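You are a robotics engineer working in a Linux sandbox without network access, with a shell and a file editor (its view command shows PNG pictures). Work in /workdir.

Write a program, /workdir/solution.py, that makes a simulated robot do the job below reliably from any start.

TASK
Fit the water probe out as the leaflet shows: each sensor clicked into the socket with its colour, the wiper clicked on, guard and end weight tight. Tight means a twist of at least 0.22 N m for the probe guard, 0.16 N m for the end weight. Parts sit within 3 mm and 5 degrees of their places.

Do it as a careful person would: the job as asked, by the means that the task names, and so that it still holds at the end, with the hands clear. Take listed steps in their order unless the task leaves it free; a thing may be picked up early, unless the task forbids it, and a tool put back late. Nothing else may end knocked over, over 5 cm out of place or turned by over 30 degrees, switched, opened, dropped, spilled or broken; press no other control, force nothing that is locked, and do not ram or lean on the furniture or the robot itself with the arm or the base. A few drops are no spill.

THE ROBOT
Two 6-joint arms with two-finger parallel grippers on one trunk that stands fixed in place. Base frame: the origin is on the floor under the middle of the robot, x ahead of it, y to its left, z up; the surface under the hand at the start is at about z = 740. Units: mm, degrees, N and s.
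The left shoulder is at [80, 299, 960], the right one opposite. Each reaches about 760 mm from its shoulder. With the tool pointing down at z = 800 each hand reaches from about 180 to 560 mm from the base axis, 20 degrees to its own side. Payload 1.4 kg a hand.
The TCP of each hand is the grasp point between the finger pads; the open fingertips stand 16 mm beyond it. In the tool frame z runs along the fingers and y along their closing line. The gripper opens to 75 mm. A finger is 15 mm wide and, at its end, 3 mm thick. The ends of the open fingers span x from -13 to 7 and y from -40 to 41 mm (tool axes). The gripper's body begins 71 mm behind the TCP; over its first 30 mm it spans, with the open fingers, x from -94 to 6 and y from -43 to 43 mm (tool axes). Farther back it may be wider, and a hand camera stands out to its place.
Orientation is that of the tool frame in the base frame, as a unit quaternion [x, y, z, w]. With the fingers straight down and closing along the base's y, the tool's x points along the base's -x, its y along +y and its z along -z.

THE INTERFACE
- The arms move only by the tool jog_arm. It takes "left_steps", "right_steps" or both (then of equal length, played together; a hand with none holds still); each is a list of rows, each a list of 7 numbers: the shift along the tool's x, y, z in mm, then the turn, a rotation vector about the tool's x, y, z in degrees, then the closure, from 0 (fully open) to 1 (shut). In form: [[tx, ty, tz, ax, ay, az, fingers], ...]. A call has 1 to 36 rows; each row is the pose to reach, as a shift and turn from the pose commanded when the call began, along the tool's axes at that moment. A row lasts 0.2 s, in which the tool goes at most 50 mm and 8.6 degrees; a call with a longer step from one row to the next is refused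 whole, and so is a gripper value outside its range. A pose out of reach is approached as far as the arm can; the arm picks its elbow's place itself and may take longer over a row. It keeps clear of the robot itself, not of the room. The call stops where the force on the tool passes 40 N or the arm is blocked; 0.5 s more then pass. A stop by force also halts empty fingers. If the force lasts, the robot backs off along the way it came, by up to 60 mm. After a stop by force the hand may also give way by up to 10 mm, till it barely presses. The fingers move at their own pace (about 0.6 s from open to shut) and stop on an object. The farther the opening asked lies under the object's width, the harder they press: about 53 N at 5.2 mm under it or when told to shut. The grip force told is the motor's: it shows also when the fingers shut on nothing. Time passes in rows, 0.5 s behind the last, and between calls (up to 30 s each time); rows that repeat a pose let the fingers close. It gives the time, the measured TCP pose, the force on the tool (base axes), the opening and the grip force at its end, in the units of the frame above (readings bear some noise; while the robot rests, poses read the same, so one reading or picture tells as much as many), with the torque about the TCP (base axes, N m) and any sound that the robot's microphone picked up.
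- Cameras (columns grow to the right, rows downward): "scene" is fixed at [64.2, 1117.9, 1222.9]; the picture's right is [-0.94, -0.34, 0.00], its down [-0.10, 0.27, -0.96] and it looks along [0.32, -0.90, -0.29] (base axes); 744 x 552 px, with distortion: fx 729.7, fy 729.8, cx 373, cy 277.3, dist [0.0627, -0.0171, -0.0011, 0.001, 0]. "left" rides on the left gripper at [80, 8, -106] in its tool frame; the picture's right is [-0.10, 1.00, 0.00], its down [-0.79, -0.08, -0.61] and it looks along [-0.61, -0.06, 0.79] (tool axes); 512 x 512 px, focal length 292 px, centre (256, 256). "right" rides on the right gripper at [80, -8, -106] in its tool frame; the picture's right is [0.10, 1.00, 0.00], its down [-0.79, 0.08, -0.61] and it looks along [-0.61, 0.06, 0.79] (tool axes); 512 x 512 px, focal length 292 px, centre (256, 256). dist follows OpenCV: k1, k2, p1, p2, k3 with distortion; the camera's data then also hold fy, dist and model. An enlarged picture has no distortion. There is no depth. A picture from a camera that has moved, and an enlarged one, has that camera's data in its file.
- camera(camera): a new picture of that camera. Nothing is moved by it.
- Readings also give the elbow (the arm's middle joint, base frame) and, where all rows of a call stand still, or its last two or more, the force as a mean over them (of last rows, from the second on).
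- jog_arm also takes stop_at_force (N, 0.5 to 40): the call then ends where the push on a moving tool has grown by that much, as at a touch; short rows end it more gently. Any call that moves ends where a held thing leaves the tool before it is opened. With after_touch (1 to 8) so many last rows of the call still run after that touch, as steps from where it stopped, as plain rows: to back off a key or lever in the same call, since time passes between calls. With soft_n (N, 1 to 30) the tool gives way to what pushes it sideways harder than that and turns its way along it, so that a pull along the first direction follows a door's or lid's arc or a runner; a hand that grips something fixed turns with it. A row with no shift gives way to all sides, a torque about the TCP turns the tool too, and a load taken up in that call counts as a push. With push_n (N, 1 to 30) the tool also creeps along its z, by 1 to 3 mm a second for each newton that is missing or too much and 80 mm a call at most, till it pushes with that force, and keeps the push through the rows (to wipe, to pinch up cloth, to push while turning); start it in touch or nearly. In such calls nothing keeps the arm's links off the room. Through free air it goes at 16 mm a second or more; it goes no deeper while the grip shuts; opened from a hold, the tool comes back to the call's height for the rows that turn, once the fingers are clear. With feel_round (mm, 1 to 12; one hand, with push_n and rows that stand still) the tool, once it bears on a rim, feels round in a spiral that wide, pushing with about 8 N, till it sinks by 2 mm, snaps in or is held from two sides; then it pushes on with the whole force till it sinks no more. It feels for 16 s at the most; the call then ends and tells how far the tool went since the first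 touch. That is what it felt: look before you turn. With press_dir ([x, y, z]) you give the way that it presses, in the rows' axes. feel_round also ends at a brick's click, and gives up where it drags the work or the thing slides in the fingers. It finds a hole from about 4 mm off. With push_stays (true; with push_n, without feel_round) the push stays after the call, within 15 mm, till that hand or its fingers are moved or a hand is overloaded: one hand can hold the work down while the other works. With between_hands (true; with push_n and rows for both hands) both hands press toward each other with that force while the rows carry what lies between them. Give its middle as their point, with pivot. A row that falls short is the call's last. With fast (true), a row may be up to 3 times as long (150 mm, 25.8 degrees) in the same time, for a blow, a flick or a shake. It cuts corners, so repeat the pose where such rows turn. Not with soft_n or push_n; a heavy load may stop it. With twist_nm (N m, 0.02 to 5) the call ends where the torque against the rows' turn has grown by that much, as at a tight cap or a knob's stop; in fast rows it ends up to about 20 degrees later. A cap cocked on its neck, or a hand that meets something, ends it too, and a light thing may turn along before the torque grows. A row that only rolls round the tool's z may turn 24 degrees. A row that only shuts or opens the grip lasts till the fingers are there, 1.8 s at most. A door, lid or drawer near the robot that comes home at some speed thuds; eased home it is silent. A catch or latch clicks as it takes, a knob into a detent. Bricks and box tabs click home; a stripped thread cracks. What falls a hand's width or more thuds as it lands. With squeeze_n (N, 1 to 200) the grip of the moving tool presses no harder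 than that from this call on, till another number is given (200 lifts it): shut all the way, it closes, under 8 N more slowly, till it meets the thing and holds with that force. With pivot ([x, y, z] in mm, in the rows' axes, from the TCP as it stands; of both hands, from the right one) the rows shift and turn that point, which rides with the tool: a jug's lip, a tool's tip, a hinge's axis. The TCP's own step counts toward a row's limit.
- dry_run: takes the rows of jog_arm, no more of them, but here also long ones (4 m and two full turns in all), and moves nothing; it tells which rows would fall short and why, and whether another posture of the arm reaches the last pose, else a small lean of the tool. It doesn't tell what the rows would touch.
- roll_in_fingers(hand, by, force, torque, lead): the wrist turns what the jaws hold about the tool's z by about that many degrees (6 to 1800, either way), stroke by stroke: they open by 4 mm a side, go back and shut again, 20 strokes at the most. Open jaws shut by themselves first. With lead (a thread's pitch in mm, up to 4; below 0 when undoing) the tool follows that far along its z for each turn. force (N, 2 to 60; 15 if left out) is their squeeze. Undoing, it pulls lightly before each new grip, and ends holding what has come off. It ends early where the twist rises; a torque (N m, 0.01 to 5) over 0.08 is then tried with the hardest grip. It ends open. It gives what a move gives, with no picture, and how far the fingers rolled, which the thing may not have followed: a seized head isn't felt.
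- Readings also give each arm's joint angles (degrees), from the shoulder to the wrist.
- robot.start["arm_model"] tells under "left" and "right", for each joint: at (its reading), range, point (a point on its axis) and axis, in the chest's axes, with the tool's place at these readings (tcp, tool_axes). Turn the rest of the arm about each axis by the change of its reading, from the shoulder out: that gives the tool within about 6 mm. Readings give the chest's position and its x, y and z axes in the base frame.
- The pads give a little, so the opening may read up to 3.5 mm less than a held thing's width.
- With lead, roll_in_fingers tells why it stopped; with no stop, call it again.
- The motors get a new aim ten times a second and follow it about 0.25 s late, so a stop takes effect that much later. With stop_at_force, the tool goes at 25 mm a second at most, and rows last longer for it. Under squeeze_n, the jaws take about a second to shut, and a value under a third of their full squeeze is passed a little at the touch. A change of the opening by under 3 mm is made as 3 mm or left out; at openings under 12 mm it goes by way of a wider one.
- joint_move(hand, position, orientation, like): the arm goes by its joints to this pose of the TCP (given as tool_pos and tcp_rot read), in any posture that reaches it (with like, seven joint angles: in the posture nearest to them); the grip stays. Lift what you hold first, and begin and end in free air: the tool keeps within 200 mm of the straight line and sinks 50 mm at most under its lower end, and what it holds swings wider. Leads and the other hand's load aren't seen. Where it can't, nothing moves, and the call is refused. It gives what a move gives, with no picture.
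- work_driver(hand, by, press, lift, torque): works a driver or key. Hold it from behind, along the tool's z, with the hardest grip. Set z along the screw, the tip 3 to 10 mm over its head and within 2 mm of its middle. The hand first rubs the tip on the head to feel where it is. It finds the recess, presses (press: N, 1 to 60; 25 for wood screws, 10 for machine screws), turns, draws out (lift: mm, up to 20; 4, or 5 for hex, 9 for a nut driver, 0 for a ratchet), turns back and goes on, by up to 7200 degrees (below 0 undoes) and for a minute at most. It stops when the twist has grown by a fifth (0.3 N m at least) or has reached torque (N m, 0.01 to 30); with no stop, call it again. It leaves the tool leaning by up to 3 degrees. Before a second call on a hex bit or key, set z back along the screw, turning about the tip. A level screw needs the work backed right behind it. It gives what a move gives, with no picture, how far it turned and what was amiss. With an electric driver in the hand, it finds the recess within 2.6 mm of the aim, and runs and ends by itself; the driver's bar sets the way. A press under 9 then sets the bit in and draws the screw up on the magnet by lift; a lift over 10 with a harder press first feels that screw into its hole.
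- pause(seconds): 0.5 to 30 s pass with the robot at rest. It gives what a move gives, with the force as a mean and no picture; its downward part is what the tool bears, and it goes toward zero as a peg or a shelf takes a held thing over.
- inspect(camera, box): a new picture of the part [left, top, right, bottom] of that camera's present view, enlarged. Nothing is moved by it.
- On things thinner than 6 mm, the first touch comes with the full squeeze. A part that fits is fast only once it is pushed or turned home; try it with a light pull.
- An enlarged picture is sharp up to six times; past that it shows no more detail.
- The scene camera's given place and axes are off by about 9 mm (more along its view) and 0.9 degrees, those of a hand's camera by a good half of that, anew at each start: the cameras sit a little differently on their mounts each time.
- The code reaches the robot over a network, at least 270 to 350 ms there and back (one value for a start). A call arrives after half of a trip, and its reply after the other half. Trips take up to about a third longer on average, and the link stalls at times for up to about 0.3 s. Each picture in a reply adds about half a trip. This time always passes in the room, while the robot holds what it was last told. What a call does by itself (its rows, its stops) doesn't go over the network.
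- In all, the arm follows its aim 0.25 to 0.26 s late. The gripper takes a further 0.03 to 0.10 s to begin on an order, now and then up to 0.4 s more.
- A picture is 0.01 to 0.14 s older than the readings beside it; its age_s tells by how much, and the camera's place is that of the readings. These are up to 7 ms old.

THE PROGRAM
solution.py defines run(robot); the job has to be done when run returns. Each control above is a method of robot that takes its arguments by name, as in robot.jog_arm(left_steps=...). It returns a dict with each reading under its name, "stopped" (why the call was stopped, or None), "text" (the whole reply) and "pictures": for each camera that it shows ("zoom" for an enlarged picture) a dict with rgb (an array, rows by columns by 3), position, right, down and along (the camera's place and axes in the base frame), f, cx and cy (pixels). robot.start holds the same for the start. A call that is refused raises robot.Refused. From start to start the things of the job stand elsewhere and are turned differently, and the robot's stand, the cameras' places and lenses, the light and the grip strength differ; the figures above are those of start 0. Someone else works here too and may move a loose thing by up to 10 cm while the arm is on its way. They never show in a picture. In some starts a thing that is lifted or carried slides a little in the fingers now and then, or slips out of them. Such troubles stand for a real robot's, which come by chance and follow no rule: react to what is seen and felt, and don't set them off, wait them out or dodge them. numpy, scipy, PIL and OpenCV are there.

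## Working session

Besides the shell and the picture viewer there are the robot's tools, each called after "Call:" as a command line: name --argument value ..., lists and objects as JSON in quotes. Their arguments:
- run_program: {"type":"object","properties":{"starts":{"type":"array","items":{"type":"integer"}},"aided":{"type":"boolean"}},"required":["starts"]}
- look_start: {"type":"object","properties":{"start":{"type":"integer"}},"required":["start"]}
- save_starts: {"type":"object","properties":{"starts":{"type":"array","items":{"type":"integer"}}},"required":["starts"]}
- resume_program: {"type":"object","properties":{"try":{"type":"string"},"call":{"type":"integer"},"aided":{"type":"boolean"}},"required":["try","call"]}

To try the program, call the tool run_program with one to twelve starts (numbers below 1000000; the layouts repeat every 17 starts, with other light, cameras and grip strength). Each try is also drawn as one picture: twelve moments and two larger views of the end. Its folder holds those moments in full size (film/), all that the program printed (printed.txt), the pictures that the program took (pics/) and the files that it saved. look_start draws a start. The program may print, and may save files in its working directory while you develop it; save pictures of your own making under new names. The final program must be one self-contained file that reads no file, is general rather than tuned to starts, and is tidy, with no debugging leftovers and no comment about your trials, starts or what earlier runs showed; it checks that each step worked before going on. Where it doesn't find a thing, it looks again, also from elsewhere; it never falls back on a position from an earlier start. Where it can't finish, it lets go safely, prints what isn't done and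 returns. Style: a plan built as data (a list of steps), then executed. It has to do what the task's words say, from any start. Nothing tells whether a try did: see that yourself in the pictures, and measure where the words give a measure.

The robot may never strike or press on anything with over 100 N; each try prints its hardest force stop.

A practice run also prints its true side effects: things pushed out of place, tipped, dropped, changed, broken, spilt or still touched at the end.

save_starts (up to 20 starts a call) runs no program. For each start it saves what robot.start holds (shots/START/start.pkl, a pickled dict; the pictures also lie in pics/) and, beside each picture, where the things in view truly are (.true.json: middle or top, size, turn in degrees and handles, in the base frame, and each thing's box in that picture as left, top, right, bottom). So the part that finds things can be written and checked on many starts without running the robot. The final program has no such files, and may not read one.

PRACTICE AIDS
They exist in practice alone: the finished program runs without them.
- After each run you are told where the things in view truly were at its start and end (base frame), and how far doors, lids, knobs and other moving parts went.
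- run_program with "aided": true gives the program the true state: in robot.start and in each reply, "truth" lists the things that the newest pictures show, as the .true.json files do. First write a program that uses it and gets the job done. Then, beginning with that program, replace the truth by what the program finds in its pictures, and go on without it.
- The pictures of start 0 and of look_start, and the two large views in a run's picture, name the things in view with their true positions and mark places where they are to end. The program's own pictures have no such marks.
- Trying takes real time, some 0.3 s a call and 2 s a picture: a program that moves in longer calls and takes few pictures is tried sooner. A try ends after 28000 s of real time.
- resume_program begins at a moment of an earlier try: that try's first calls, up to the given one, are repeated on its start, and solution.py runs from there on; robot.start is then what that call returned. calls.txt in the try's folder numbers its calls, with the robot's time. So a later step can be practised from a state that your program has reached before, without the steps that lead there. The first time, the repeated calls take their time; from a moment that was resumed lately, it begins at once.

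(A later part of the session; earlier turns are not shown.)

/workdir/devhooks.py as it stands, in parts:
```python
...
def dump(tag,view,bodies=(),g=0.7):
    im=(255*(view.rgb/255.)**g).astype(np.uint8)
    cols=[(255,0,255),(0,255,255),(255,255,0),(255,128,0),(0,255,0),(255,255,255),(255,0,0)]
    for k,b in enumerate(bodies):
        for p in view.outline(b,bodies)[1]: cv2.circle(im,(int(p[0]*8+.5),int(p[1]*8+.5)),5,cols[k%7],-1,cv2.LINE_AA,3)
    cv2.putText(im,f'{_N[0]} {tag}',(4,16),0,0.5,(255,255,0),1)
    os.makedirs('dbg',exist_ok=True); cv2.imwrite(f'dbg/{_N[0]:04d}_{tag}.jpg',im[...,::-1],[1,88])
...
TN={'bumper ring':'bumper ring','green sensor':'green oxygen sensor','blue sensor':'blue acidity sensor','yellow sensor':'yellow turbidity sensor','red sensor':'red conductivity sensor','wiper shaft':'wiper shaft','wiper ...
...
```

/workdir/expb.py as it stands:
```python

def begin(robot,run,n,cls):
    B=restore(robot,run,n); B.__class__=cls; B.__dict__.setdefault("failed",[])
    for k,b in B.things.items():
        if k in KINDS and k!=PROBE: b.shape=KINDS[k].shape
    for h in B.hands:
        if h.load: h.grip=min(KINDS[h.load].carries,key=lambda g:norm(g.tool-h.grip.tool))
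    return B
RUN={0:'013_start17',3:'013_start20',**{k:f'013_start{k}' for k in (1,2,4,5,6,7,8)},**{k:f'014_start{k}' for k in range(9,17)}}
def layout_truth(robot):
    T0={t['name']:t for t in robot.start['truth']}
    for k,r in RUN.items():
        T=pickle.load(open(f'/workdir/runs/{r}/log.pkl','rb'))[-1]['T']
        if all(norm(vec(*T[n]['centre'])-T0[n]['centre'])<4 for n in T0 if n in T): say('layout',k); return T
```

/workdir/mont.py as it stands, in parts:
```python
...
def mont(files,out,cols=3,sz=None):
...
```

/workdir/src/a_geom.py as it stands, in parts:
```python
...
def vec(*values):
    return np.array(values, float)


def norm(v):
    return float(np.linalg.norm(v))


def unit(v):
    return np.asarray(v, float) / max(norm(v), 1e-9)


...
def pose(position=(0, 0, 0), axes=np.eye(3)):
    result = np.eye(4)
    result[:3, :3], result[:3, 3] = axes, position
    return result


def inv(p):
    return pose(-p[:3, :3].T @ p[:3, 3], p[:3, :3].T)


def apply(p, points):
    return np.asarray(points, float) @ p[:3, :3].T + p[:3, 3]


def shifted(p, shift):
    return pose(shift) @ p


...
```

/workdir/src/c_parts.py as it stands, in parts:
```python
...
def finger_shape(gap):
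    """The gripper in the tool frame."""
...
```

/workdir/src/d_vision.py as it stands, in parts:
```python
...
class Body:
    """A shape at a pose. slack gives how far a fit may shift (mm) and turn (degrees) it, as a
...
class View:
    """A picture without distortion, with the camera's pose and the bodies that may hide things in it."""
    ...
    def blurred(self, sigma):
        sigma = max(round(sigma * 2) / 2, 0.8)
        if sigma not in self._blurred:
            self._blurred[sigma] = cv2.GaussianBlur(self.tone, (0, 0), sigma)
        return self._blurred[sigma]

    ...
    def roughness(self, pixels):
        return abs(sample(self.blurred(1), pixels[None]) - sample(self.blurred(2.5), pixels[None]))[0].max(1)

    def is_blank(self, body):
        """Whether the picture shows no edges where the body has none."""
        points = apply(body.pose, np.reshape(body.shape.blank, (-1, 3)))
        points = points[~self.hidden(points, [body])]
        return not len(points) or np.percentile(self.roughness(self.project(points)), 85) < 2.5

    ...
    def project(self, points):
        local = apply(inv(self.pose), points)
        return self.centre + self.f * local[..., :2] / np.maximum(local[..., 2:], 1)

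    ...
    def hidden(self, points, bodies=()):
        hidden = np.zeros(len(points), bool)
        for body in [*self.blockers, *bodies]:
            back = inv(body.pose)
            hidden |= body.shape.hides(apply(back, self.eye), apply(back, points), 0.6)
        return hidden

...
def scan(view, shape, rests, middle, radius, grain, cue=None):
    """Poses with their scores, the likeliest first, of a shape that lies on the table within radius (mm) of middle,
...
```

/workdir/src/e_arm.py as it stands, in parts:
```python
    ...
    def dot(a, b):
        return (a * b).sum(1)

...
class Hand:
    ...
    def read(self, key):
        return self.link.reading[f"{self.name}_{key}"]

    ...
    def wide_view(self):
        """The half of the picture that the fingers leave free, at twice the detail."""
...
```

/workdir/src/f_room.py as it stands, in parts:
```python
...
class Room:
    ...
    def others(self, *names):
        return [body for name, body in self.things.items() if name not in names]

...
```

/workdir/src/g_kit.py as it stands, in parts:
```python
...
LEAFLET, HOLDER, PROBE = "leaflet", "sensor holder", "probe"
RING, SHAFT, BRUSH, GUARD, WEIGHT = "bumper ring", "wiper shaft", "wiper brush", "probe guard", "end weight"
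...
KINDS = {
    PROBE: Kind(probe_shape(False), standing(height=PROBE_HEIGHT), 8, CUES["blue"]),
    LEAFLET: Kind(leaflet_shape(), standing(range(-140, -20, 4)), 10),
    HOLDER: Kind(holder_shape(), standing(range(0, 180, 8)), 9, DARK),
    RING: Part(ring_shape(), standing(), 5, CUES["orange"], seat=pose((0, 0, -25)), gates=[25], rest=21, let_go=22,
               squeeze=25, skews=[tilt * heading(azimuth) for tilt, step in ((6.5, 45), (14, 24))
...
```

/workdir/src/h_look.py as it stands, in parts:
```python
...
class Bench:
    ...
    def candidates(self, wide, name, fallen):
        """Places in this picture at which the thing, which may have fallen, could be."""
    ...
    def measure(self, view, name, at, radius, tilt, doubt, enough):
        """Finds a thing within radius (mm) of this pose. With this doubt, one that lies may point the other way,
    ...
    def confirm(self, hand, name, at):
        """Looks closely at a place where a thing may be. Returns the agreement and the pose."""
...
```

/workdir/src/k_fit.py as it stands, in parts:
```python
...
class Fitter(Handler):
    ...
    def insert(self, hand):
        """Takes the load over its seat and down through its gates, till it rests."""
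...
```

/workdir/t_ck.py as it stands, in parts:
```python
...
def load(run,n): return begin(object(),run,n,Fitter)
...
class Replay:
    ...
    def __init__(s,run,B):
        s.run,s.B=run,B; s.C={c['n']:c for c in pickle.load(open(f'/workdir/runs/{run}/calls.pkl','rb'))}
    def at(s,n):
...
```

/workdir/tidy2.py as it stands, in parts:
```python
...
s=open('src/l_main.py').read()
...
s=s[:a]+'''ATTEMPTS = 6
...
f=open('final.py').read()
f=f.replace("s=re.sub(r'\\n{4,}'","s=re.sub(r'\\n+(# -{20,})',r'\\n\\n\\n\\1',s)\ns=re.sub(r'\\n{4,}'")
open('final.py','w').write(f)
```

View /workdir/tmp/m.png

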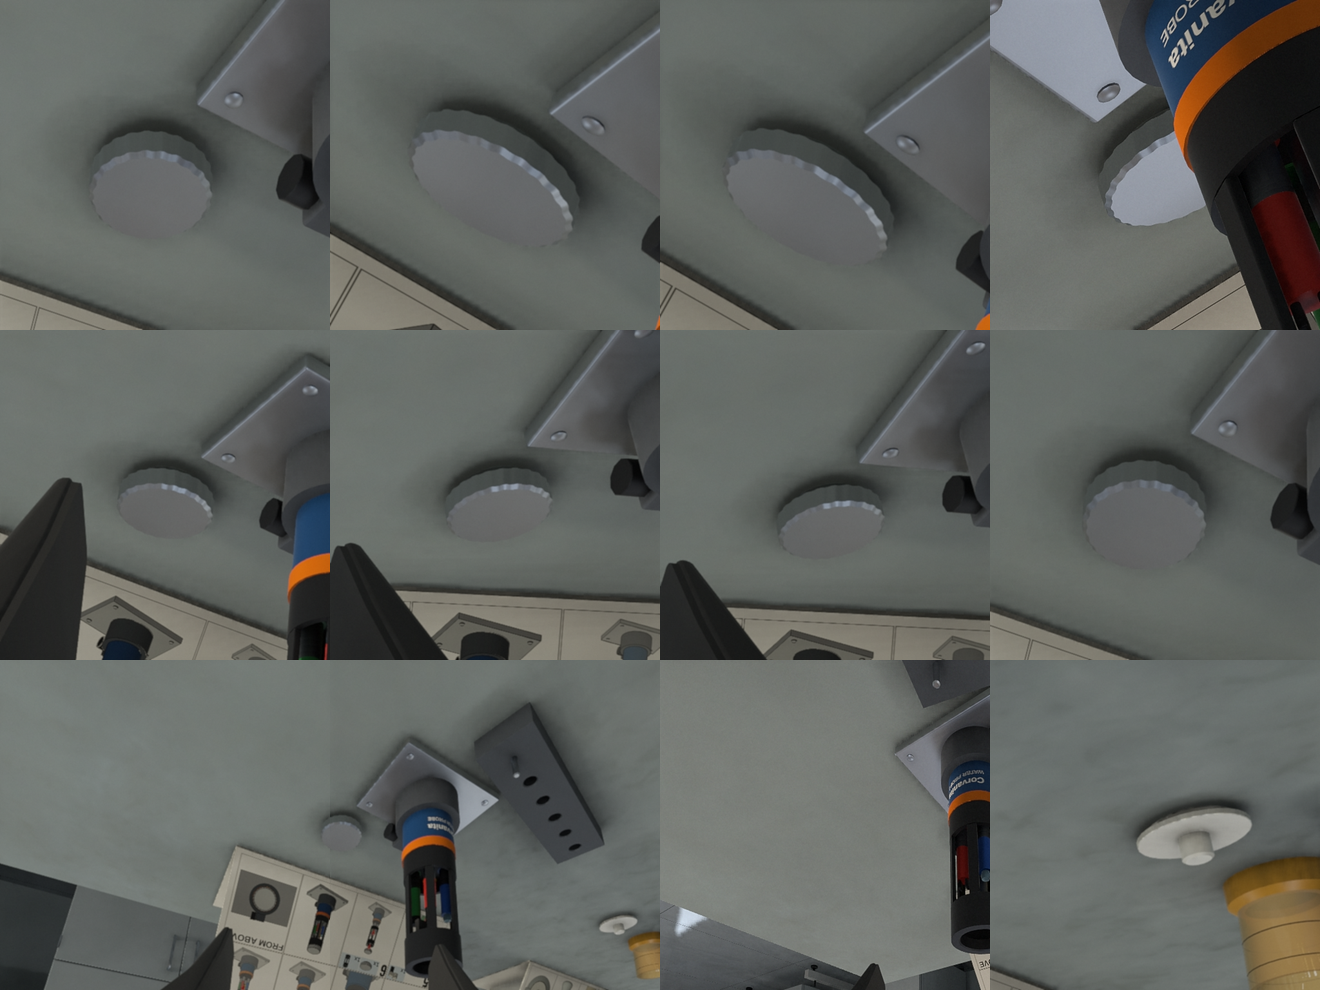

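```bash
cd /workdir && cat > t_w208.py <<'E'
exec(open("/workdir/t_ck.py").read())
R='/workdir/runs/080_start208/pics/'
B=load('081_start208',572)
class Stub:
    def inspect(s,camera,box):
        p=R+'%03d_zoom'%s.q.pop(0); d=json.load(open(p+'.json')); d['rgb']=np.array(Image.open(p+'.png').convert('RGB')); return dict(pictures=dict(zoom=d),text='')
S=Stub(); B.link.robot=S
def goto(k):
    d=json.load(open(R+'%03d_zoom.json'%k)); P=pose(d['position'],Rotation.from_matrix(np.column_stack([d['right'],d['down'],d['along']])).as_matrix())
    left=np.dot(d['right'],1)[1]
    return P
def setpose(h,k):
    T=goto(k)@inv(B.link.first_mounts[h.name]); r=dict(B.link.reading); r[h.name+'_tool_pos']=T[:3,3]; r[h.name+'_tcp_rot']=Rotation.from_matrix(T[:3,:3]).as_quat(); r[h.name+'_finger_gap']=75; B.link.reading=r
def wide(h,a,b):
    setpose(h,a); S.q=[a,b]; w=h.wide_view(); w.blockers[1:]=B.room.others(); return w
L,Rt=B.hands
if __name__=='__main__':
  B.things.pop(WEIGHT,None); kind=KINDS[WEIGHT]
  for h,a,b,zs in ((Rt,620,621,(622,623,624,625)),(Rt,666,667,(668,669,670,671)),(Rt,745,746,(747,748,749,750)),(Rt,757,758,(759,760,761,762)),(L,676,677,(678,679,680,681))):
    w=wide(h,a,b)
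    print('wide',a,[(round(s,2),at[:2,3].round()) for s,at in itertools.islice(scan(w,kind.shape,kind.rests,B.things[PROBE].pose[:3,3],480,kind.grain,kind.cue),8)])
    C=list(B.candidates(w,WEIGHT,True))
    for at,z in zip(C,zs):
        S.q=[z]; sc,seen=B.confirm(h,WEIGHT,at); print('   ',z,apply(at,kind.middle).round(),at[2,2].round(1),'->',round(sc,2),apply(seen,kind.middle).round())
E
python3 t_w208.py; grep "end weight" /tmp/ckw/say.txt | tail -20
```

```text
wide 620 [(0.66, array([567., 523.])), (0.41, array([579., 547.])), (0.39, array([639., -13.])), (0.27, array([763., -97.])), (0.27, array([579., 511.])), (0.25, array([595.,   3.])), (0.25, array([519.,  -5.])), (0.25, array([767., 163.]))]
    622 [567. 523. 750.] 1.0 -> 0 [567. 523. 750.]
    623 [579. 547. 750.] 1.0 -> 0 [579. 547. 750.]
    624 [575. 539. 750.] -1.0 -> 0 [575. 539. 750.]
    625 [579. 523. 750.] -1.0 -> 0 [579. 523. 750.]
wide 666 [(0.6, array([571., 535.])), (0.43, array([583., 555.])), (0.4, array([643.,  -9.])), (0.27, array([763.,  -9.])), (0.26, array([519.,  -1.])), (0.25, array([171., 123.])), (0.23, array([755.,  63.])), (0.23, array([755., 275.]))]
    668 [571. 535. 750.] 1.0 -> 0.5 [572. 540. 750.]
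    669 [583. 555. 750.] 1.0 -> 0 [583. 555. 750.]
    670 [575. 547. 750.] -1.0 -> 0 [575. 547. 750.]
    671 [635.  -5. 750.] -1.0 -> 0 [635.  -5. 750.]
wide 745 [(0.39, array([635., -13.])), (0.31, array([515.,   3.])), (0.28, array([443.,  59.])), (0.26, array([619., -21.])), (0.24, array([431.,  75.])), (0.23, array([747.,  43.])), (0.22, array([527.,  47.])), (0.21, array([775.,  31.]))]
    747 [635. -13. 750.] 1.0 -> 0 [635. -13. 750.]
    748 [515.   3. 750.] 1.0 -> 0 [515.   3. 750.]
    749 [631. -13. 750.] -1.0 -> 0 [631. -13. 750.]
    750 [511.  -1. 750.] -1.0 -> 0 [511.  -1. 750.]
wide 757 [(0.41, array([631., -17.])), (0.31, array([435.,  47.])), (0.29, array([511.,  -5.])), (0.27, array([ 755., -105.])), (0.24, array([767.,  31.])), (0.24, array([767.,  51.])), (0.21, array([759.,  83.])), (0.21, array([755., 155.]))]
    759 [631. -17. 750.] 1.0 -> 0 [631. -17. 750.]
    760 [511.  -5. 750.] 1.0 -> 0 [511.  -5. 750.]
    761 [627. -21. 750.] -1.0 -> 0 [627. -21. 750.]
    762 [511.   3. 750.] -1.0 -> 0 [511.   3. 750.]
wide 676 [(0.31, array([519.,   3.])), (0.27, array([643., -29.])), (0.25, array([527.,  59.])), (0.24, array([ 207., -213.])), (0.24, array([ 175., -213.])), (0.23, array([767., -65.])), (0.23, array([ 207., -157.])), (0.22, array([ 199., -265.]))]
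    678 [519.   3. 750.] 1.0 -> 0 [519.   3. 750.]
    679 [643. -29. 750.] 1.0 -> 0 [643. -29. 750.]
    680 [515.   7. 750.] -1.0 -> 0 [515.   7. 750.]
    681 [651. -17. 750.] -1.0 -> 0.61 [659. -12. 750.]
[575] confirm end weight 0.41 [564. 518. 752.] 2 None
[576] confirm end weight 0.46 [576. 546. 740.] -10 None
[577] confirm end weight 0.5 [573. 538. 750.] 0 None
[578] confirm end weight 0.0 [577. 519. 753.] 2 None
[581] confirm end weight 0.5 [574. 542. 749.] -1 None
[582] confirm end weight 0.0 [580. 551. 753.] 2 None
[583] confirm end weight 0.46 [573. 541. 756.] 5 None
[584] confirm end weight 0.15 [634.  -8. 754.] 4 None
[587] confirm end weight 0.34 [632. -14. 757.] 7 None
[588] confirm end weight 0.0 [512.   1. 754.] 3 None
[589] confirm end weight 0.25 [631. -14. 751.] 1 None
[590] confirm end weight 0.0 [508.  -3. 754.] 3 None
[593] confirm end weight 0.33 [626. -21. 757.] 6 None
[594] confirm end weight 0.0 [508.  -7. 754.] 3 None
[595] confirm end weight 0.27 [634. -17. 751.] 0 None
[596] confirm end weight 0.0 [508.   0. 754.] 3 None
[599] confirm end weight 0.15 [514.   2. 759.] 8 None
[600] confirm end weight 0.0 [639. -28. 754.] 3 None
[601] confirm end weight 0.2 [520.   8. 745.] -5 None
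[602] confirm end weight 0.61 [660. -12. 750.] -1 None
```

```bash
cd /workdir && cat > t_wc.py <<'E'
exec(open("/workdir/t_ck.py").read())
import time
part=int(sys.argv[1])
runs=sorted(f.split('/')[-1] for f in glob.glob('/workdir/runs/0[78][1579]_start*') if f.split('/')[-1][:3]>='075')[part::2]
out=[]
for run in runs:
    cks=sorted(int(f.split('/')[-1][:-4]) for f in glob.glob(f'/workdir/runs/{run}/ck/*.pkl'))
    try: L=pickle.load(open(f'/workdir/runs/{run}/log.pkl','rb'))
    except Exception: continue
    cache={}; nf=0
    for e in L:
        if e['tag']=='confirm' and e['name']==WEIGHT and abs(e['at'][2,2])>0.9:
            t=(e['T'] or {}).get(TN[WEIGHT])
            if t is None: continue
            d=norm(apply(e['at'],KINDS[WEIGHT].middle)[:2]-vec(*t['centre'][:2]))
            if d>45 and (e['score']<0.45 or nf>=6): continue
            if d<45 and e['score']>0.9: continue
            nf+=d>45
            k=max([c for c in cks if c<e['n']] or cks[:1])
            if k not in cache: cache={k:load(run,k)}
            B=cache[k]; P=e['pose']
            v=View(dict(rgb=cv2.imdecode(e['jpg'],1)[...,::-1],f=e['f'],cx=e['centre'][0]+.5,cy=e['centre'][1]+.5,position=P[:3,3],right=P[:3,0],down=P[:3,1],along=P[:3,2]))
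            res=[]
            for s in (0,-10,10,20):
                v.blockers=[Body(finger_shape(round(e['gap'])),e['tool'])]
                at=shifted(e['at'],s*unit((e['at'][:3,3]-v.eye)*(1,1,0)))
                for radius in (10,6):
                    v.blockers=[Body(finger_shape(round(e['gap'])),e['tool'])]
                    sc,seen=B.measure(v,WEIGHT,at,radius,1,0,0.46)
                    res.append((round(sc*v.is_blank(Body(KINDS[WEIGHT].shape,seen)),2),round(norm(apply(seen,KINDS[WEIGHT].middle)[:2]-vec(*t['centre'][:2])))))
            print('T' if d<45 else 'F',run,e['n'],round(d),e['at'][2,2].round(),e['score'],res,flush=True)
E
(timeout 560 python3 t_wc.py 0 > tmp/wc0.txt 2>&1 &  timeout 560 python3 t_wc.py 1 > tmp/wc1.txt 2>&1; wait); cat tmp/wc?.txt | wc -l; cat tmp/wc?.txt | grep '^T' | awk '$6<0.8' | cut -c1-170 | head -70
```

```text
182
T 077_start153 42 7 1.0 0.67 [(0.66, 3), (0.37, 5), (0.28, 19), (0.27, 17), (0.66, 3), (0.66, 3), (0.65, 7), (0.3, 14)]
T 077_start153 57 8 1.0 0.79 [(0.79, 5), (0.78, 6), (0.77, 6), (0.25, 16), (0.8, 5), (0.8, 6), (0.33, 17), (0.29, 14)]
T 077_start153 256 4 1.0 0.72 [(0.73, 3), (0.7, 1), (0.52, 11), (0.27, 16), (0.73, 3), (0.74, 3), (0.72, 6), (0.33, 13)]
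T 077_start155 42 12 1.0 0.77 [(0.78, 4), (0.72, 7), (0, 22), (0.31, 21), (0.77, 4), (0.78, 4), (0.75, 2), (0.3, 6)]
T 077_start157 52 21 1.0 0.5 [(0.5, 12), (0.33, 23), (0.41, 33), (0.25, 33), (0.52, 8), (0.51, 9), (0.52, 5), (0.52, 7)]
T 077_start157 57 27 1.0 0.46 [(0.46, 19), (0.38, 27), (0.42, 39), (0.39, 31), (0.49, 13), (0.49, 15), (0.54, 6), (0.53, 8)]
T 077_start157 95 16 1.0 0.68 [(0.68, 7), (0.66, 9), (0, 26), (0.27, 27), (0.7, 6), (0.7, 6), (0.7, 5), (0.65, 4)]
T 077_start157 100 26 1.0 0.14 [(0.17, 18), (0.16, 21), (0.15, 19), (0.09, 28), (0.14, 23), (0.15, 23), (0.14, 23), (0.12, 27)]
T 077_start157 141 21 1.0 0.51 [(0.5, 12), (0.33, 22), (0.37, 32), (0.27, 33), (0.56, 7), (0.54, 8), (0.55, 7), (0.56, 6)]
T 077_start157 145 32 1.0 0.35 [(0.34, 35), (0.33, 30), (0.38, 39), (0.29, 41), (0.49, 16), (0.48, 19), (0.5, 11), (0.5, 12)]
T 077_start157 151 21 1.0 0.39 [(0.37, 24), (0.37, 22), (0.25, 26), (0.25, 28), (0.52, 6), (0.51, 8), (0.52, 5), (0.32, 1)]
T 077_start157 183 11 1.0 0.72 [(0.73, 3), (0.72, 5), (0.71, 6), (0.25, 21), (0.72, 2), (0.73, 2), (0.72, 1), (0.26, 9)]
T 077_start157 564 15 1.0 0.66 [(0.66, 7), (0.65, 7), (0.37, 25), (0.25, 24), (0.66, 3), (0.66, 4), (0.66, 3), (0.27, 5)]
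T 077_start167 32 2 1.0 0.69 [(0.69, 1), (0.69, 1), (0.69, 1), (0.17, 12), (0.68, 2), (0.64, 2), (0, 18), (0.07, 15)]
T 077_start167 583 7 1.0 0.66 [(0.67, 2), (0.67, 2), (0.67, 2), (0.65, 2), (0, 16), (0.06, 15), (0, 26), (0.01, 28)]
T 077_start167 585 7 -1.0 0.39 [(0.4, 10), (0.38, 7), (0.26, 3), (0.28, 1), (0, 16), (0.1, 14), (0.07, 17), (0.04, 22)]
T 077_start167 607 20 1.0 0.43 [(0.44, 25), (0.45, 19), (0.49, 30), (0.26, 27), (0.62, 6), (0.62, 8), (0.64, 5), (0.3, 4)]
T 077_start167 662 13 1.0 0.71 [(0.73, 9), (0.7, 10), (0, 21), (0.23, 22), (0.72, 9), (0.73, 9), (0.7, 9), (0.28, 12)]
T 077_start167 664 10 -1.0 0.5 [(0.49, 9), (0.48, 9), (0.5, 9), (0.23, 12), (0.42, 10), (0.31, 15), (0.17, 19), (0.12, 22)]
T 077_start170 42 7 1.0 0.77 [(0.77, 2), (0.73, 1), (0, 17), (0.31, 16), (0.77, 2), (0.77, 2), (0.76, 5), (0.31, 13)]
T 079_start201 31 8 1.0 0.76 [(0.75, 4), (0.75, 4), (0.68, 3), (0.66, 3), (0.25, 16), (0.23, 14), (0.07, 15), (0.03, 26)]
T 079_start218 90 13 1.0 0.73 [(0.71, 10), (0.7, 10), (0.48, 19), (0.24, 17), (0.71, 10), (0.71, 10), (0.32, 11), (0.26, 15)]
T 079_start235 31 4 1.0 0.54 [(0.53, 4), (0.54, 2), (0.53, 1), (0.13, 4), (0.52, 5), (0.12, 11), (0.07, 15), (0.02, 21)]
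T 079_start235 90 10 1.0 0.79 [(0.79, 8), (0.78, 8), (0.76, 8), (0.26, 14), (0.78, 8), (0.77, 8), (0.24, 19), (0.17, 18)]
T 081_start208 52 24 1.0 0.29 [(0.3, 24), (0.3, 23), (0.33, 33), (0.27, 32), (0.49, 10), (0.47, 11), (0.51, 5), (0.5, 5)]
T 081_start208 57 32 1.0 0.34 [(0.35, 36), (0.36, 30), (0.36, 38), (0.27, 41), (0.35, 27), (0.4, 21), (0.52, 10), (0.51, 12)]
T 081_start208 131 24 1.0 0.3 [(0.31, 27), (0.3, 26), (0.32, 36), (0.28, 34), (0.49, 9), (0.47, 11), (0.49, 8), (0.5, 8)]
T 081_start208 136 30 1.0 0.33 [(0.35, 34), (0.33, 29), (0.39, 41), (0.27, 40), (0.32, 27), (0.44, 18), (0.53, 9), (0.52, 11)]
T 075_start126 53 5 1.0 0.74 [(0.72, 6), (0.73, 7), (0.73, 7), (0.42, 7), (0.71, 8), (0.18, 14), (0.16, 19), (0.08, 18)]
T 075_start128 53 13 1.0 0.58 [(0.56, 6), (0.35, 14), (0.39, 24), (0.39, 20), (0.62, 6), (0.59, 5), (0.63, 7), (0.28, 9)]
T 075_start128 57 17 1.0 0.57 [(0.52, 10), (0.33, 19), (0.4, 29), (0.38, 26), (0.62, 7), (0.59, 8), (0.64, 6), (0.63, 6)]
T 075_start128 62 13 1.0 0.43 [(0.44, 18), (0.4, 15), (0.48, 21), (0.23, 24), (0.55, 4), (0.53, 4), (0.56, 5), (0.31, 7)]
T 075_start134 40 6 1.0 0.7 [(0.7, 1), (0.7, 1), (0.39, 16), (0.27, 13), (0.69, 2), (0.68, 4), (0.68, 5), (0.64, 8)]
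T 075_start138 41 14 1.0 0.73 [(0.72, 4), (0.41, 15), (0.24, 23), (0.24, 23), (0.74, 3), (0.74, 3), (0.74, 2), (0.31, 5)]
T 075_start140 54 21 1.0 0.31 [(0.37, 27), (0.35, 18), (0.39, 32), (0.29, 32), (0.5, 10), (0.48, 9), (0.5, 8), (0.5, 7)]
T 075_start140 59 29 1.0 0.3 [(0.32, 33), (0.3, 25), (0.36, 37), (0.27, 39), (0.41, 15), (0.41, 16), (0.44, 8), (0.44, 9)]
T 075_start140 97 16 1.0 0.56 [(0.55, 7), (0.52, 9), (0, 26), (0.26, 25), (0.58, 5), (0.57, 4), (0.58, 3), (0.58, 2)]
T 075_start140 102 23 1.0 0.15 [(0.16, 23), (0.16, 21), (0.19, 15), (0.13, 26), (0.16, 20), (0.17, 20), (0.14, 24), (0.14, 24)]
T 077_start156 40 36 1.0 0.3 [(0.32, 32), (0.2, 33), (0.19, 39), (0.21, 40), (0.5, 25), (0.32, 23), (0.76, 8), (0.46, 18)]
T 077_start156 511 36 1.0 0.31 [(0.33, 38), (0.21, 32), (0.18, 42), (0.16, 46), (0, 26), (0.29, 28), (0.85, 8), (0.81, 10)]
T 077_start156 816 33 1.0 0.31 [(0.31, 34), (0.3, 28), (0.22, 39), (0.16, 42), (0.54, 18), (0.31, 26), (0.86, 8), (0.83, 9)]
T 077_start168 40 12 1.0 0.76 [(0.76, 2), (0.35, 12), (0.24, 25), (0.24, 18), (0.76, 2), (0.76, 2), (0.76, 3), (0.76, 4)]
T 077_start168 247 12 1.0 0.7 [(0.71, 2), (0.33, 13), (0, 22), (0.26, 21), (0.71, 2), (0.71, 2), (0.69, 3), (0.69, 3)]
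T 077_start184 32 4 1.0 0.78 [(0.76, 4), (0.76, 4), (0.76, 4), (0.23, 6), (0.76, 5), (0.19, 10), (0, 21), (0.05, 21)]
T 079_start200 53 10 1.0 0.52 [(0.49, 6), (0.36, 12), (0.42, 22), (0.24, 20), (0.52, 7), (0.52, 6), (0.51, 7), (0.51, 7)]
T 079_start200 58 24 1.0 0.45 [(0.43, 27), (0.42, 22), (0, 34), (0.24, 32), (0.46, 9), (0.41, 18), (0.5, 6), (0.5, 6)]
T 079_start200 94 3 1.0 0.6 [(0.6, 8), (0.59, 6), (0, 12), (0.21, 8), (0.62, 10), (0.62, 10), (0.61, 10), (0.26, 18)]
T 079_start200 339 10 1.0 0.5 [(0.53, 7), (0.33, 12), (0.37, 18), (0.24, 22), (0.52, 7), (0.52, 7), (0.53, 7), (0.29, 11)]
T 079_start200 340 14 1.0 0.58 [(0.58, 7), (0.29, 12), (0.57, 8), (0.58, 7), (0.28, 16), (0.28, 18), (0.26, 23), (0.11, 31)]
T 079_start200 344 21 1.0 0.45 [(0.43, 25), (0.43, 22), (0.46, 32), (0.22, 30), (0.5, 6), (0.46, 9), (0.54, 5), (0.54, 5)]
T 079_start200 350 10 1.0 0.41 [(0.4, 15), (0.38, 12), (0, 20), (0.25, 21), (0.57, 7), (0.58, 6), (0.57, 7), (0.29, 9)]
T 079_start200 380 4 1.0 0.59 [(0.59, 6), (0.33, 5), (0, 14), (0.23, 12), (0.61, 8), (0.62, 7), (0.6, 9), (0.58, 11)]
T 079_start202 418 8 1.0 0.75 [(0.73, 6), (0.76, 6), (0.7, 7), (0.25, 16), (0.68, 6), (0.19, 6), (0.18, 8), (0.06, 10)]
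T 079_start214 762 31 1.0 0.46 [(0.48, 38), (0.43, 31), (0.51, 42), (0.25, 42), (0.53, 16), (0.51, 21), (0.67, 10), (0.6, 12)]
T 079_start214 764 39 -1.0 0.28 [(0.22, 43), (0.2, 41), (0.21, 42), (0.21, 50), (0.32, 25), (0.31, 27), (0.45, 12), (0.42, 20)]
T 079_start214 779 10 -1.0 0.57 [(0.54, 10), (0.54, 10), (0.56, 11), (0.57, 10), (0.52, 10), (0.32, 14), (0.17, 18), (0.15, 19)]
T 079_start214 780 23 -1.0 0.22 [(0.24, 18), (0.21, 23), (0.23, 30), (0.15, 32), (0.53, 12), (0.29, 14), (0.52, 10), (0.51, 10)]
T 079_start214 787 10 -1.0 0.47 [(0.48, 9), (0.48, 9), (0.15, 18), (0.26, 12), (0, 14), (0.35, 13), (0, 22), (0.08, 21)]
T 079_start214 788 23 -1.0 0.11 [(0.11, 20), (0.09, 26), (0, 33), (0.08, 30), (0.46, 9), (0.25, 13), (0.47, 10), (0.46, 9)]
T 081_start213 53 14 1.0 0.65 [(0.66, 6), (0.36, 15), (0.39, 25), (0.25, 25), (0.67, 7), (0.67, 6), (0.67, 7), (0.68, 7)]
T 081_start213 57 18 1.0 0.72 [(0.69, 7), (0.37, 21), (0.44, 31), (0.41, 27), (0.74, 6), (0.7, 7), (0.75, 6), (0.74, 6)]
```

```bash
cd /workdir && cat > t_wset.py <<'E'
"""collect weight confirms/looks with original pictures"""
exec(open("/workdir/t_ck.py").read())
runs=sorted(f.split('/')[-1] for f in glob.glob('/workdir/runs/0[78]*_start*') if f.split('/')[-1][:3] in('072','074','075','077','079','081'))
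rng=np.random.default_rng(0); S=[]
for run in runs:
    cks=sorted(int(f.split('/')[-1][:-4]) for f in glob.glob(f'/workdir/runs/{run}/ck/*.pkl'))
    try: L=pickle.load(open(f'/workdir/runs/{run}/log.pkl','rb')); C=pickle.load(open(f'/workdir/runs/{run}/calls.pkl','rb'))
    except Exception: continue
    F=sorted(glob.glob(f'/workdir/runs/{run}/pics/*_zoom.json'),key=lambda f:int(f.split('/')[-1].split('_')[0])); I=[c['n'] for c in C if c['control']=='inspect']
    if len(F)!=len(I): print('skip',run,len(F),len(I)); continue
    for e in L:
        if e['tag']=='confirm' and e['name']==WEIGHT:
            t=(e['T'] or {}).get(TN[WEIGHT])
            if t is None: continue
            d=norm(apply(e['at'],KINDS[WEIGHT].middle)[:2]-vec(*t['centre'][:2]))
            k=max([c for c in cks if c<e['n']] or cks[:1])
            S.append(dict(run=run,n=e['n'],ck=k,png=F[I.index(e['n'])][:-5]+'.png',d=d,t=t,**{x:e[x] for x in('at','pose','f','centre','gap','tool','score')}))
pickle.dump(S,open('/workdir/tmp/wset.pkl','wb'))
print(len(S),sum(s['d']<45 for s in S),sum(s['d']>=45 and s['score']>0.35 for s in S),sum(os.path.exists(s['png']) for s in S))
E
timeout 560 python3 t_wset.py; df -h /workdir | tail -1
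```

```text
877 204 296 877
/dev/vda        252G   52G   30G  64% /
```

```bash
cd /workdir && cat > t_wg.py <<'E'
exec(open("/workdir/t_ck.py").read())
part=int(sys.argv[1]); S=pickle.load(open('/workdir/tmp/wset.pkl','rb'))
rng=np.random.default_rng(0)
T=[s for s in S if s['d']<45 and s['score']<0.85 and s['at'][2,2]>0.9 and s['t']['tilt']<20]
F=[s for s in S if s['d']>=60 and s['score']>0.33]; F=sorted(F,key=lambda s:-s['score']); F=F[:60]+[F[i] for i in rng.choice(np.arange(60,len(F)),80,replace=False)]
A=sorted(T+F,key=lambda s:(s['run'],s['n'])); A=A[:len(A)//2] if part==0 else A[len(A)//2:]
cache={}; out=[]
for s in A:
    key=s['run'],s['ck']
    if key not in cache: cache={key:load(*key)}
    B=cache[key]; P=s['pose']
    v0=View(dict(rgb=np.array(Image.open(s['png']).convert('RGB')),f=s['f'],cx=s['centre'][0]+.5,cy=s['centre'][1]+.5,position=P[:3,3],right=P[:3,0],down=P[:3,1],along=P[:3,2]))
    grain=float(np.median(abs(v0.tone-v0.blurred(1)))); g2=float(np.median(np.linalg.norm(v0.blurred(1)-v0.blurred(2.5),axis=2)))
    res={}
    for gain in (1,1.6,2.4):
        v=copy.copy(v0); v.tone=v0.tone*gain; v._blurred={}
        tr=[]
        for sh,radius in ((0,10),(12,6),(24,6),(-12,6)):
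            v.blockers=[Body(finger_shape(round(s['gap'])),s['tool'])]
            at=shifted(s['at'],sh*unit((s['at'][:3,3]-v.eye)*(1,1,0)))
            sc,seen=B.measure(v,WEIGHT,at,radius,1,0,0.46) 
            v0.blockers=v.blockers
            ok=v0.is_blank(Body(KINDS[WEIGHT].shape,seen))
            tr.append((sc,ok,norm(apply(seen,KINDS[WEIGHT].middle)[:2]-vec(*s['t']['centre'][:2])),seen))
        res[gain]=tr
    out.append(dict(s,grain=grain,g2=g2,res=res))
    pickle.dump(out,open(f'/workdir/tmp/wg{part}.pkl','wb'))
print('done',len(A))
E
(timeout 570 python3 t_wg.py 0 > tmp/wc0.txt 2>&1 &  timeout 570 python3 t_wg.py 1 > tmp/wc1.txt 2>&1; wait); cat tmp/wc?.txt; cat > t_wg2.py <<'E'
import pickle,numpy as np
A=sum((pickle.load(open(f'/workdir/tmp/wg{k}.pkl','rb')) for k in (0,1)),[])
print(len(A),'grain',np.percentile([a['grain'] for a in A],[0,10,50,90,100]).round(2),np.percentile([a['g2'] for a in A],[0,10,50,90,100]).round(2))
def best(a,g,k=4):
    t=max(a['res'][g][:k],key=lambda t:t[0]); return t[0]*t[1],t[2]
for g in (1,1.6,2.4):
  for k in (1,4):
    T=np.array([best(a,g,k) for a in A if a['d']<45]); F=np.array([best(a,g,k)[0] for a in A if a['d']>=45])
    print(g,k,'T',len(T),np.percentile(T[:,0],[5,10,25,50,75]).round(2),'dist',np.percentile(T[:,1],[50,90]).round(),'F',len(F),np.percentile(F,[50,75,90,97,100]).round(2))
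E
python3 t_wg2.py
```

```text
done 142
done 142
284 grain [0.18 0.23 0.4  0.6  0.85] [0.2  0.24 0.43 0.65 1.13]
1 1 T 144 [0.26 0.31 0.48 0.69 0.78] dist [ 7. 27.] F 140 [0.51 0.57 0.62 0.67 0.74]
1 4 T 144 [0.47 0.52 0.62 0.72 0.8 ] dist [ 6. 11.] F 140 [0.54 0.6  0.67 0.72 0.78]
1.6 1 T 144 [0.41 0.45 0.62 0.8  0.86] dist [ 7. 28.] F 140 [0.56 0.61 0.65 0.68 0.75]
1.6 4 T 144 [0.59 0.68 0.74 0.83 0.87] dist [ 6. 11.] F 140 [0.58 0.62 0.68 0.75 0.78]
2.4 1 T 144 [0.45 0.52 0.64 0.86 0.9 ] dist [ 7. 29.] F 140 [0.59 0.64 0.7  0.74 0.78]
2.4 4 T 144 [0.69 0.78 0.84 0.88 0.91] dist [ 6. 11.] F 140 [0.61 0.67 0.72 0.75 0.78]
```

```bash
cd /workdir && cat >> t_wg2.py <<'E'
from PIL import Image
import sys; sys.path.insert(0,'/workdir'); from mont import mont
F=sorted((a for a in A if a['d']>=45),key=lambda a:-best(a,2.4)[0])[:24]
for a in F: t=max(a['res'][2.4],key=lambda t:t[0]); print('F',a['run'],a['n'],round(t[0],2),round(best(a,1)[0],2),t[3][:3,3].round(),t[3][2,2].round(1),round(a['grain'],2))
T=sorted((a for a in A if a['d']<45),key=lambda a:best(a,2.4)[0])[:14]
for a in T: t=max(a['res'][2.4],key=lambda t:t[0]); print('T',a['run'],a['n'],round(t[0],2),t[1],round(best(a,1)[0],2),round(a['d']),round(t[2]),round(a['grain'],2))
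mont([a['png'] for a in F[:12]+T[:12]],'/workdir/tmp/m.png',6,220)
E
python3 t_wg2.py | tail -38
```

```text
F 072_start106 73 0.78 0.57 [548. 547. 751.] 1.0 0.55
F 077_start167 31 0.78 0.77 [615. 106. 735.] 1.0 0.4
F 075_start140 70 0.77 0.7 [ 508. -273.  735.] 1.0 0.56
F 077_start157 68 0.76 0.7 [ 511. -272.  736.] 1.0 0.23
F 077_start167 61 0.75 0.78 [618.  83. 733.] 1.0 0.19
F 081_start208 89 0.75 0.74 [ 503. -290.  734.] 1.0 0.21
F 077_start156 520 0.75 0.55 [507. 444. 751.] 1.0 0.61
F 074_start115 565 0.74 0.71 [176. 133. 762.] 0.0 0.23
F 079_start203 48 0.74 0.64 [ 572. -214.  743.] 1.0 0.51
F 072_start107 64 0.74 0.61 [518. 559. 743.] 1.0 0.54
F 072_start106 88 0.74 0.67 [ 502. -290.  738.] 1.0 0.55
F 079_start235 60 0.73 0.7 [619.  83. 736.] 1.0 0.56
F 072_start117 56 0.73 0.68 [554. -77. 747.] 1.0 0.45
F 072_start117 62 0.73 0.72 [ 564. -186.  737.] 1.0 0.39
F 072_start117 256 0.72 0.64 [556. -77. 746.] 1.0 0.46
F 072_start106 69 0.72 0.34 [528. -96. 749.] 1.0 0.74
F 077_start171 47 0.71 0.57 [514. 403. 749.] 1.0 0.47
F 072_start105 47 0.7 0.55 [508. 445. 749.] 1.0 0.51
F 079_start235 30 0.7 0.72 [617. 102. 737.] 1.0 0.52
F 077_start168 263 0.7 0.57 [570. -78. 736.] 1.0 0.5
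F 074_start120 571 0.7 0.64 [528. 405. 763.] -1.0 0.26
F 072_start107 71 0.69 0.68 [ 450. -229.  738.] 1.0 0.24
F 072_start116 30 0.69 0.73 [616. 103. 737.] 1.0 0.27
F 072_start117 316 0.69 0.6 [555. -78. 747.] 1.0 0.48
T 077_start157 100 0.29 True 0.16 26 18 0.26
T 072_start106 99 0.33 True 0.17 26 24 0.66
T 074_start123 180 0.33 True 0.17 26 17 0.52
T 075_start140 102 0.35 True 0.16 23 13 0.61
T 075_start140 59 0.58 True 0.41 29 14 0.55
T 072_start117 193 0.64 True 0.62 6 6 0.38
T 079_start214 762 0.64 True 0.53 31 40 0.32
T 077_start157 145 0.68 True 0.48 32 16 0.43
T 079_start200 53 0.74 True 0.55 10 6 0.53
T 079_start200 344 0.74 True 0.47 21 7 0.5
T 077_start157 57 0.75 True 0.49 27 12 0.46
T 081_start208 57 0.76 True 0.46 32 15 0.27
T 081_start208 136 0.77 True 0.47 30 14 0.28
T 081_start208 52 0.77 True 0.47 24 13 0.29
```

View /workdir/tmp/m.png

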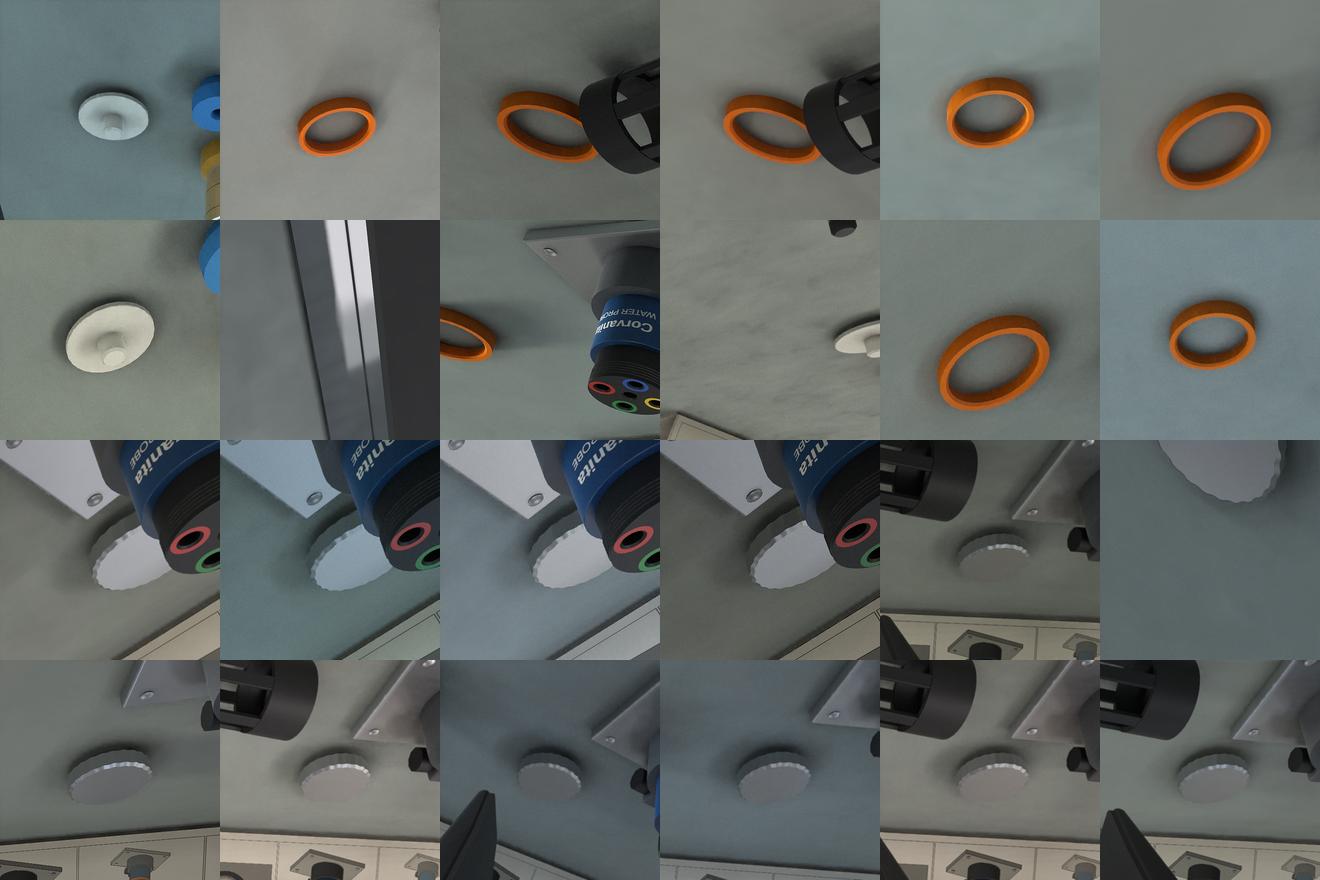

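```bash
cd /workdir && cat > t_wb.py <<'E'
exec(open("/workdir/t_ck.py").read())
A=sum((pickle.load(open(f'/workdir/tmp/wg{k}.pkl','rb')) for k in (0,1)),[])
def stat(v,at):
    b=Body(KINDS[WEIGHT].shape,at); p=apply(at,np.reshape(b.shape.blank,(-1,3))); p=p[~v.hidden(p,[b])]
    if not len(p): return 0,0
    r=v.roughness(v.project(p)); g=np.median(abs(v.blurred(1)-v.blurred(2.5)).max(2))
    return round(float(np.percentile(r,85)),2),round(float(g),2)
def mk(png,s):
    P=s['pose']; v=View(dict(rgb=np.array(Image.open(png).convert('RGB')),f=s['f'],cx=s['centre'][0]+.5,cy=s['centre'][1]+.5,position=P[:3,3],right=P[:3,0],down=P[:3,1],along=P[:3,2])); v.blockers=[Body(finger_shape(round(s['gap'])),s['tool'])]; return v
T=[];F=[]
for a in A:
    t=max(a['res'][2.4],key=lambda t:t[0])
    if t[0]<0.6: continue
    v=mk(a['png'],a)
    if a['d']<45: T.append(stat(v,t[3]))
    elif t[3][1,3]>390 and t[3][0,3]>480: F.append((*stat(v,t[3]),round(t[0],2)))
T=np.array(T); print('T',len(T),np.percentile(T[:,0],[5,50,90,97,100]),np.percentile(T[:,0]/T[:,1],[5,50,90,97,100]))
print('lid',sorted(F))
K=[]
for run in sorted({a['run'] for a in A}):
    L=pickle.load(open(f'/workdir/runs/{run}/log.pkl','rb')); C=pickle.load(open(f'/workdir/runs/{run}/calls.pkl','rb'))
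    Fs=sorted(glob.glob(f'/workdir/runs/{run}/pics/*_zoom.json'),key=lambda f:int(f.split('/')[-1].split('_')[0])); I=[c['n'] for c in C if c['control']=='inspect']
    for e in L:
        if e['tag']=='look' and e['name']==WEIGHT and e['score']>0.5: K.append((*stat(mk(Fs[I.index(e['n'])][:-5]+'.png',e),e['poses'][0]),e['score']))
K=np.array(K); print('look',len(K),np.percentile(K[:,0],[5,50,90,97,100]),np.percentile(K[:,0]/K[:,1],[5,50,90,97,100]),'score',np.percentile(K[:,2],[0,5,25,50]))
E
timeout 570 python3 t_wb.py
```

```text
T 139 [0. 0. 0. 0. 0.] [nan nan nan nan nan]
lid [(0, 0, 0.6), (0, 0, 0.6), (0, 0, 0.6), (0, 0, 0.61), (0, 0, 0.61), (0, 0, 0.61), (0, 0, 0.61), (0, 0, 0.61), (0, 0, 0.61), (0, 0, 0.61), (0, 0, 0.61), (0, 0, 0.61), (0, 0, 0.62), (0, 0, 0.62), (0, 0, 0.62), (0, 0, 0.62), (0, 0, 0.62), (0, 0, 0.62), (0, 0, 0.63), (0, 0, 0.63), (0, 0, 0.63), (0, 0, 0.63), (0, 0, 0.64), (0, 0, 0.64), (0, 0, 0.64), (0, 0, 0.64), (0, 0, 0.66), (0, 0, 0.66), (0, 0, 0.66), (0, 0, 0.67), (0, 0, 0.67), (0, 0, 0.68), (0, 0, 0.69), (0, 0, 0.7), (0, 0, 0.7), (0, 0, 0.71), (0, 0, 0.74), (0, 0, 0.75), (0, 0, 0.78)]
look 110 [0. 0. 0. 0. 0.] [nan nan nan nan nan] score [0.6  0.68 0.82 0.87]/workdir/t_wb.py:17: RuntimeWarning: invalid value encountered in divide
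  T=np.array(T); print('T',len(T),np.percentile(T[:,0],[5,50,90,97,100]),np.percentile(T[:,0]/T[:,1],[5,50,90,97,100]))
/workdir/t_wb.py:25: RuntimeWarning: invalid value encountered in divide
  K=np.array(K); print('look',len(K),np.percentile(K[:,0],[5,50,90,97,100]),np.percentile(K[:,0]/K[:,1],[5,50,90,97,100]),'score',np.percentile(K[:,2],[0,5,25,50]))
```

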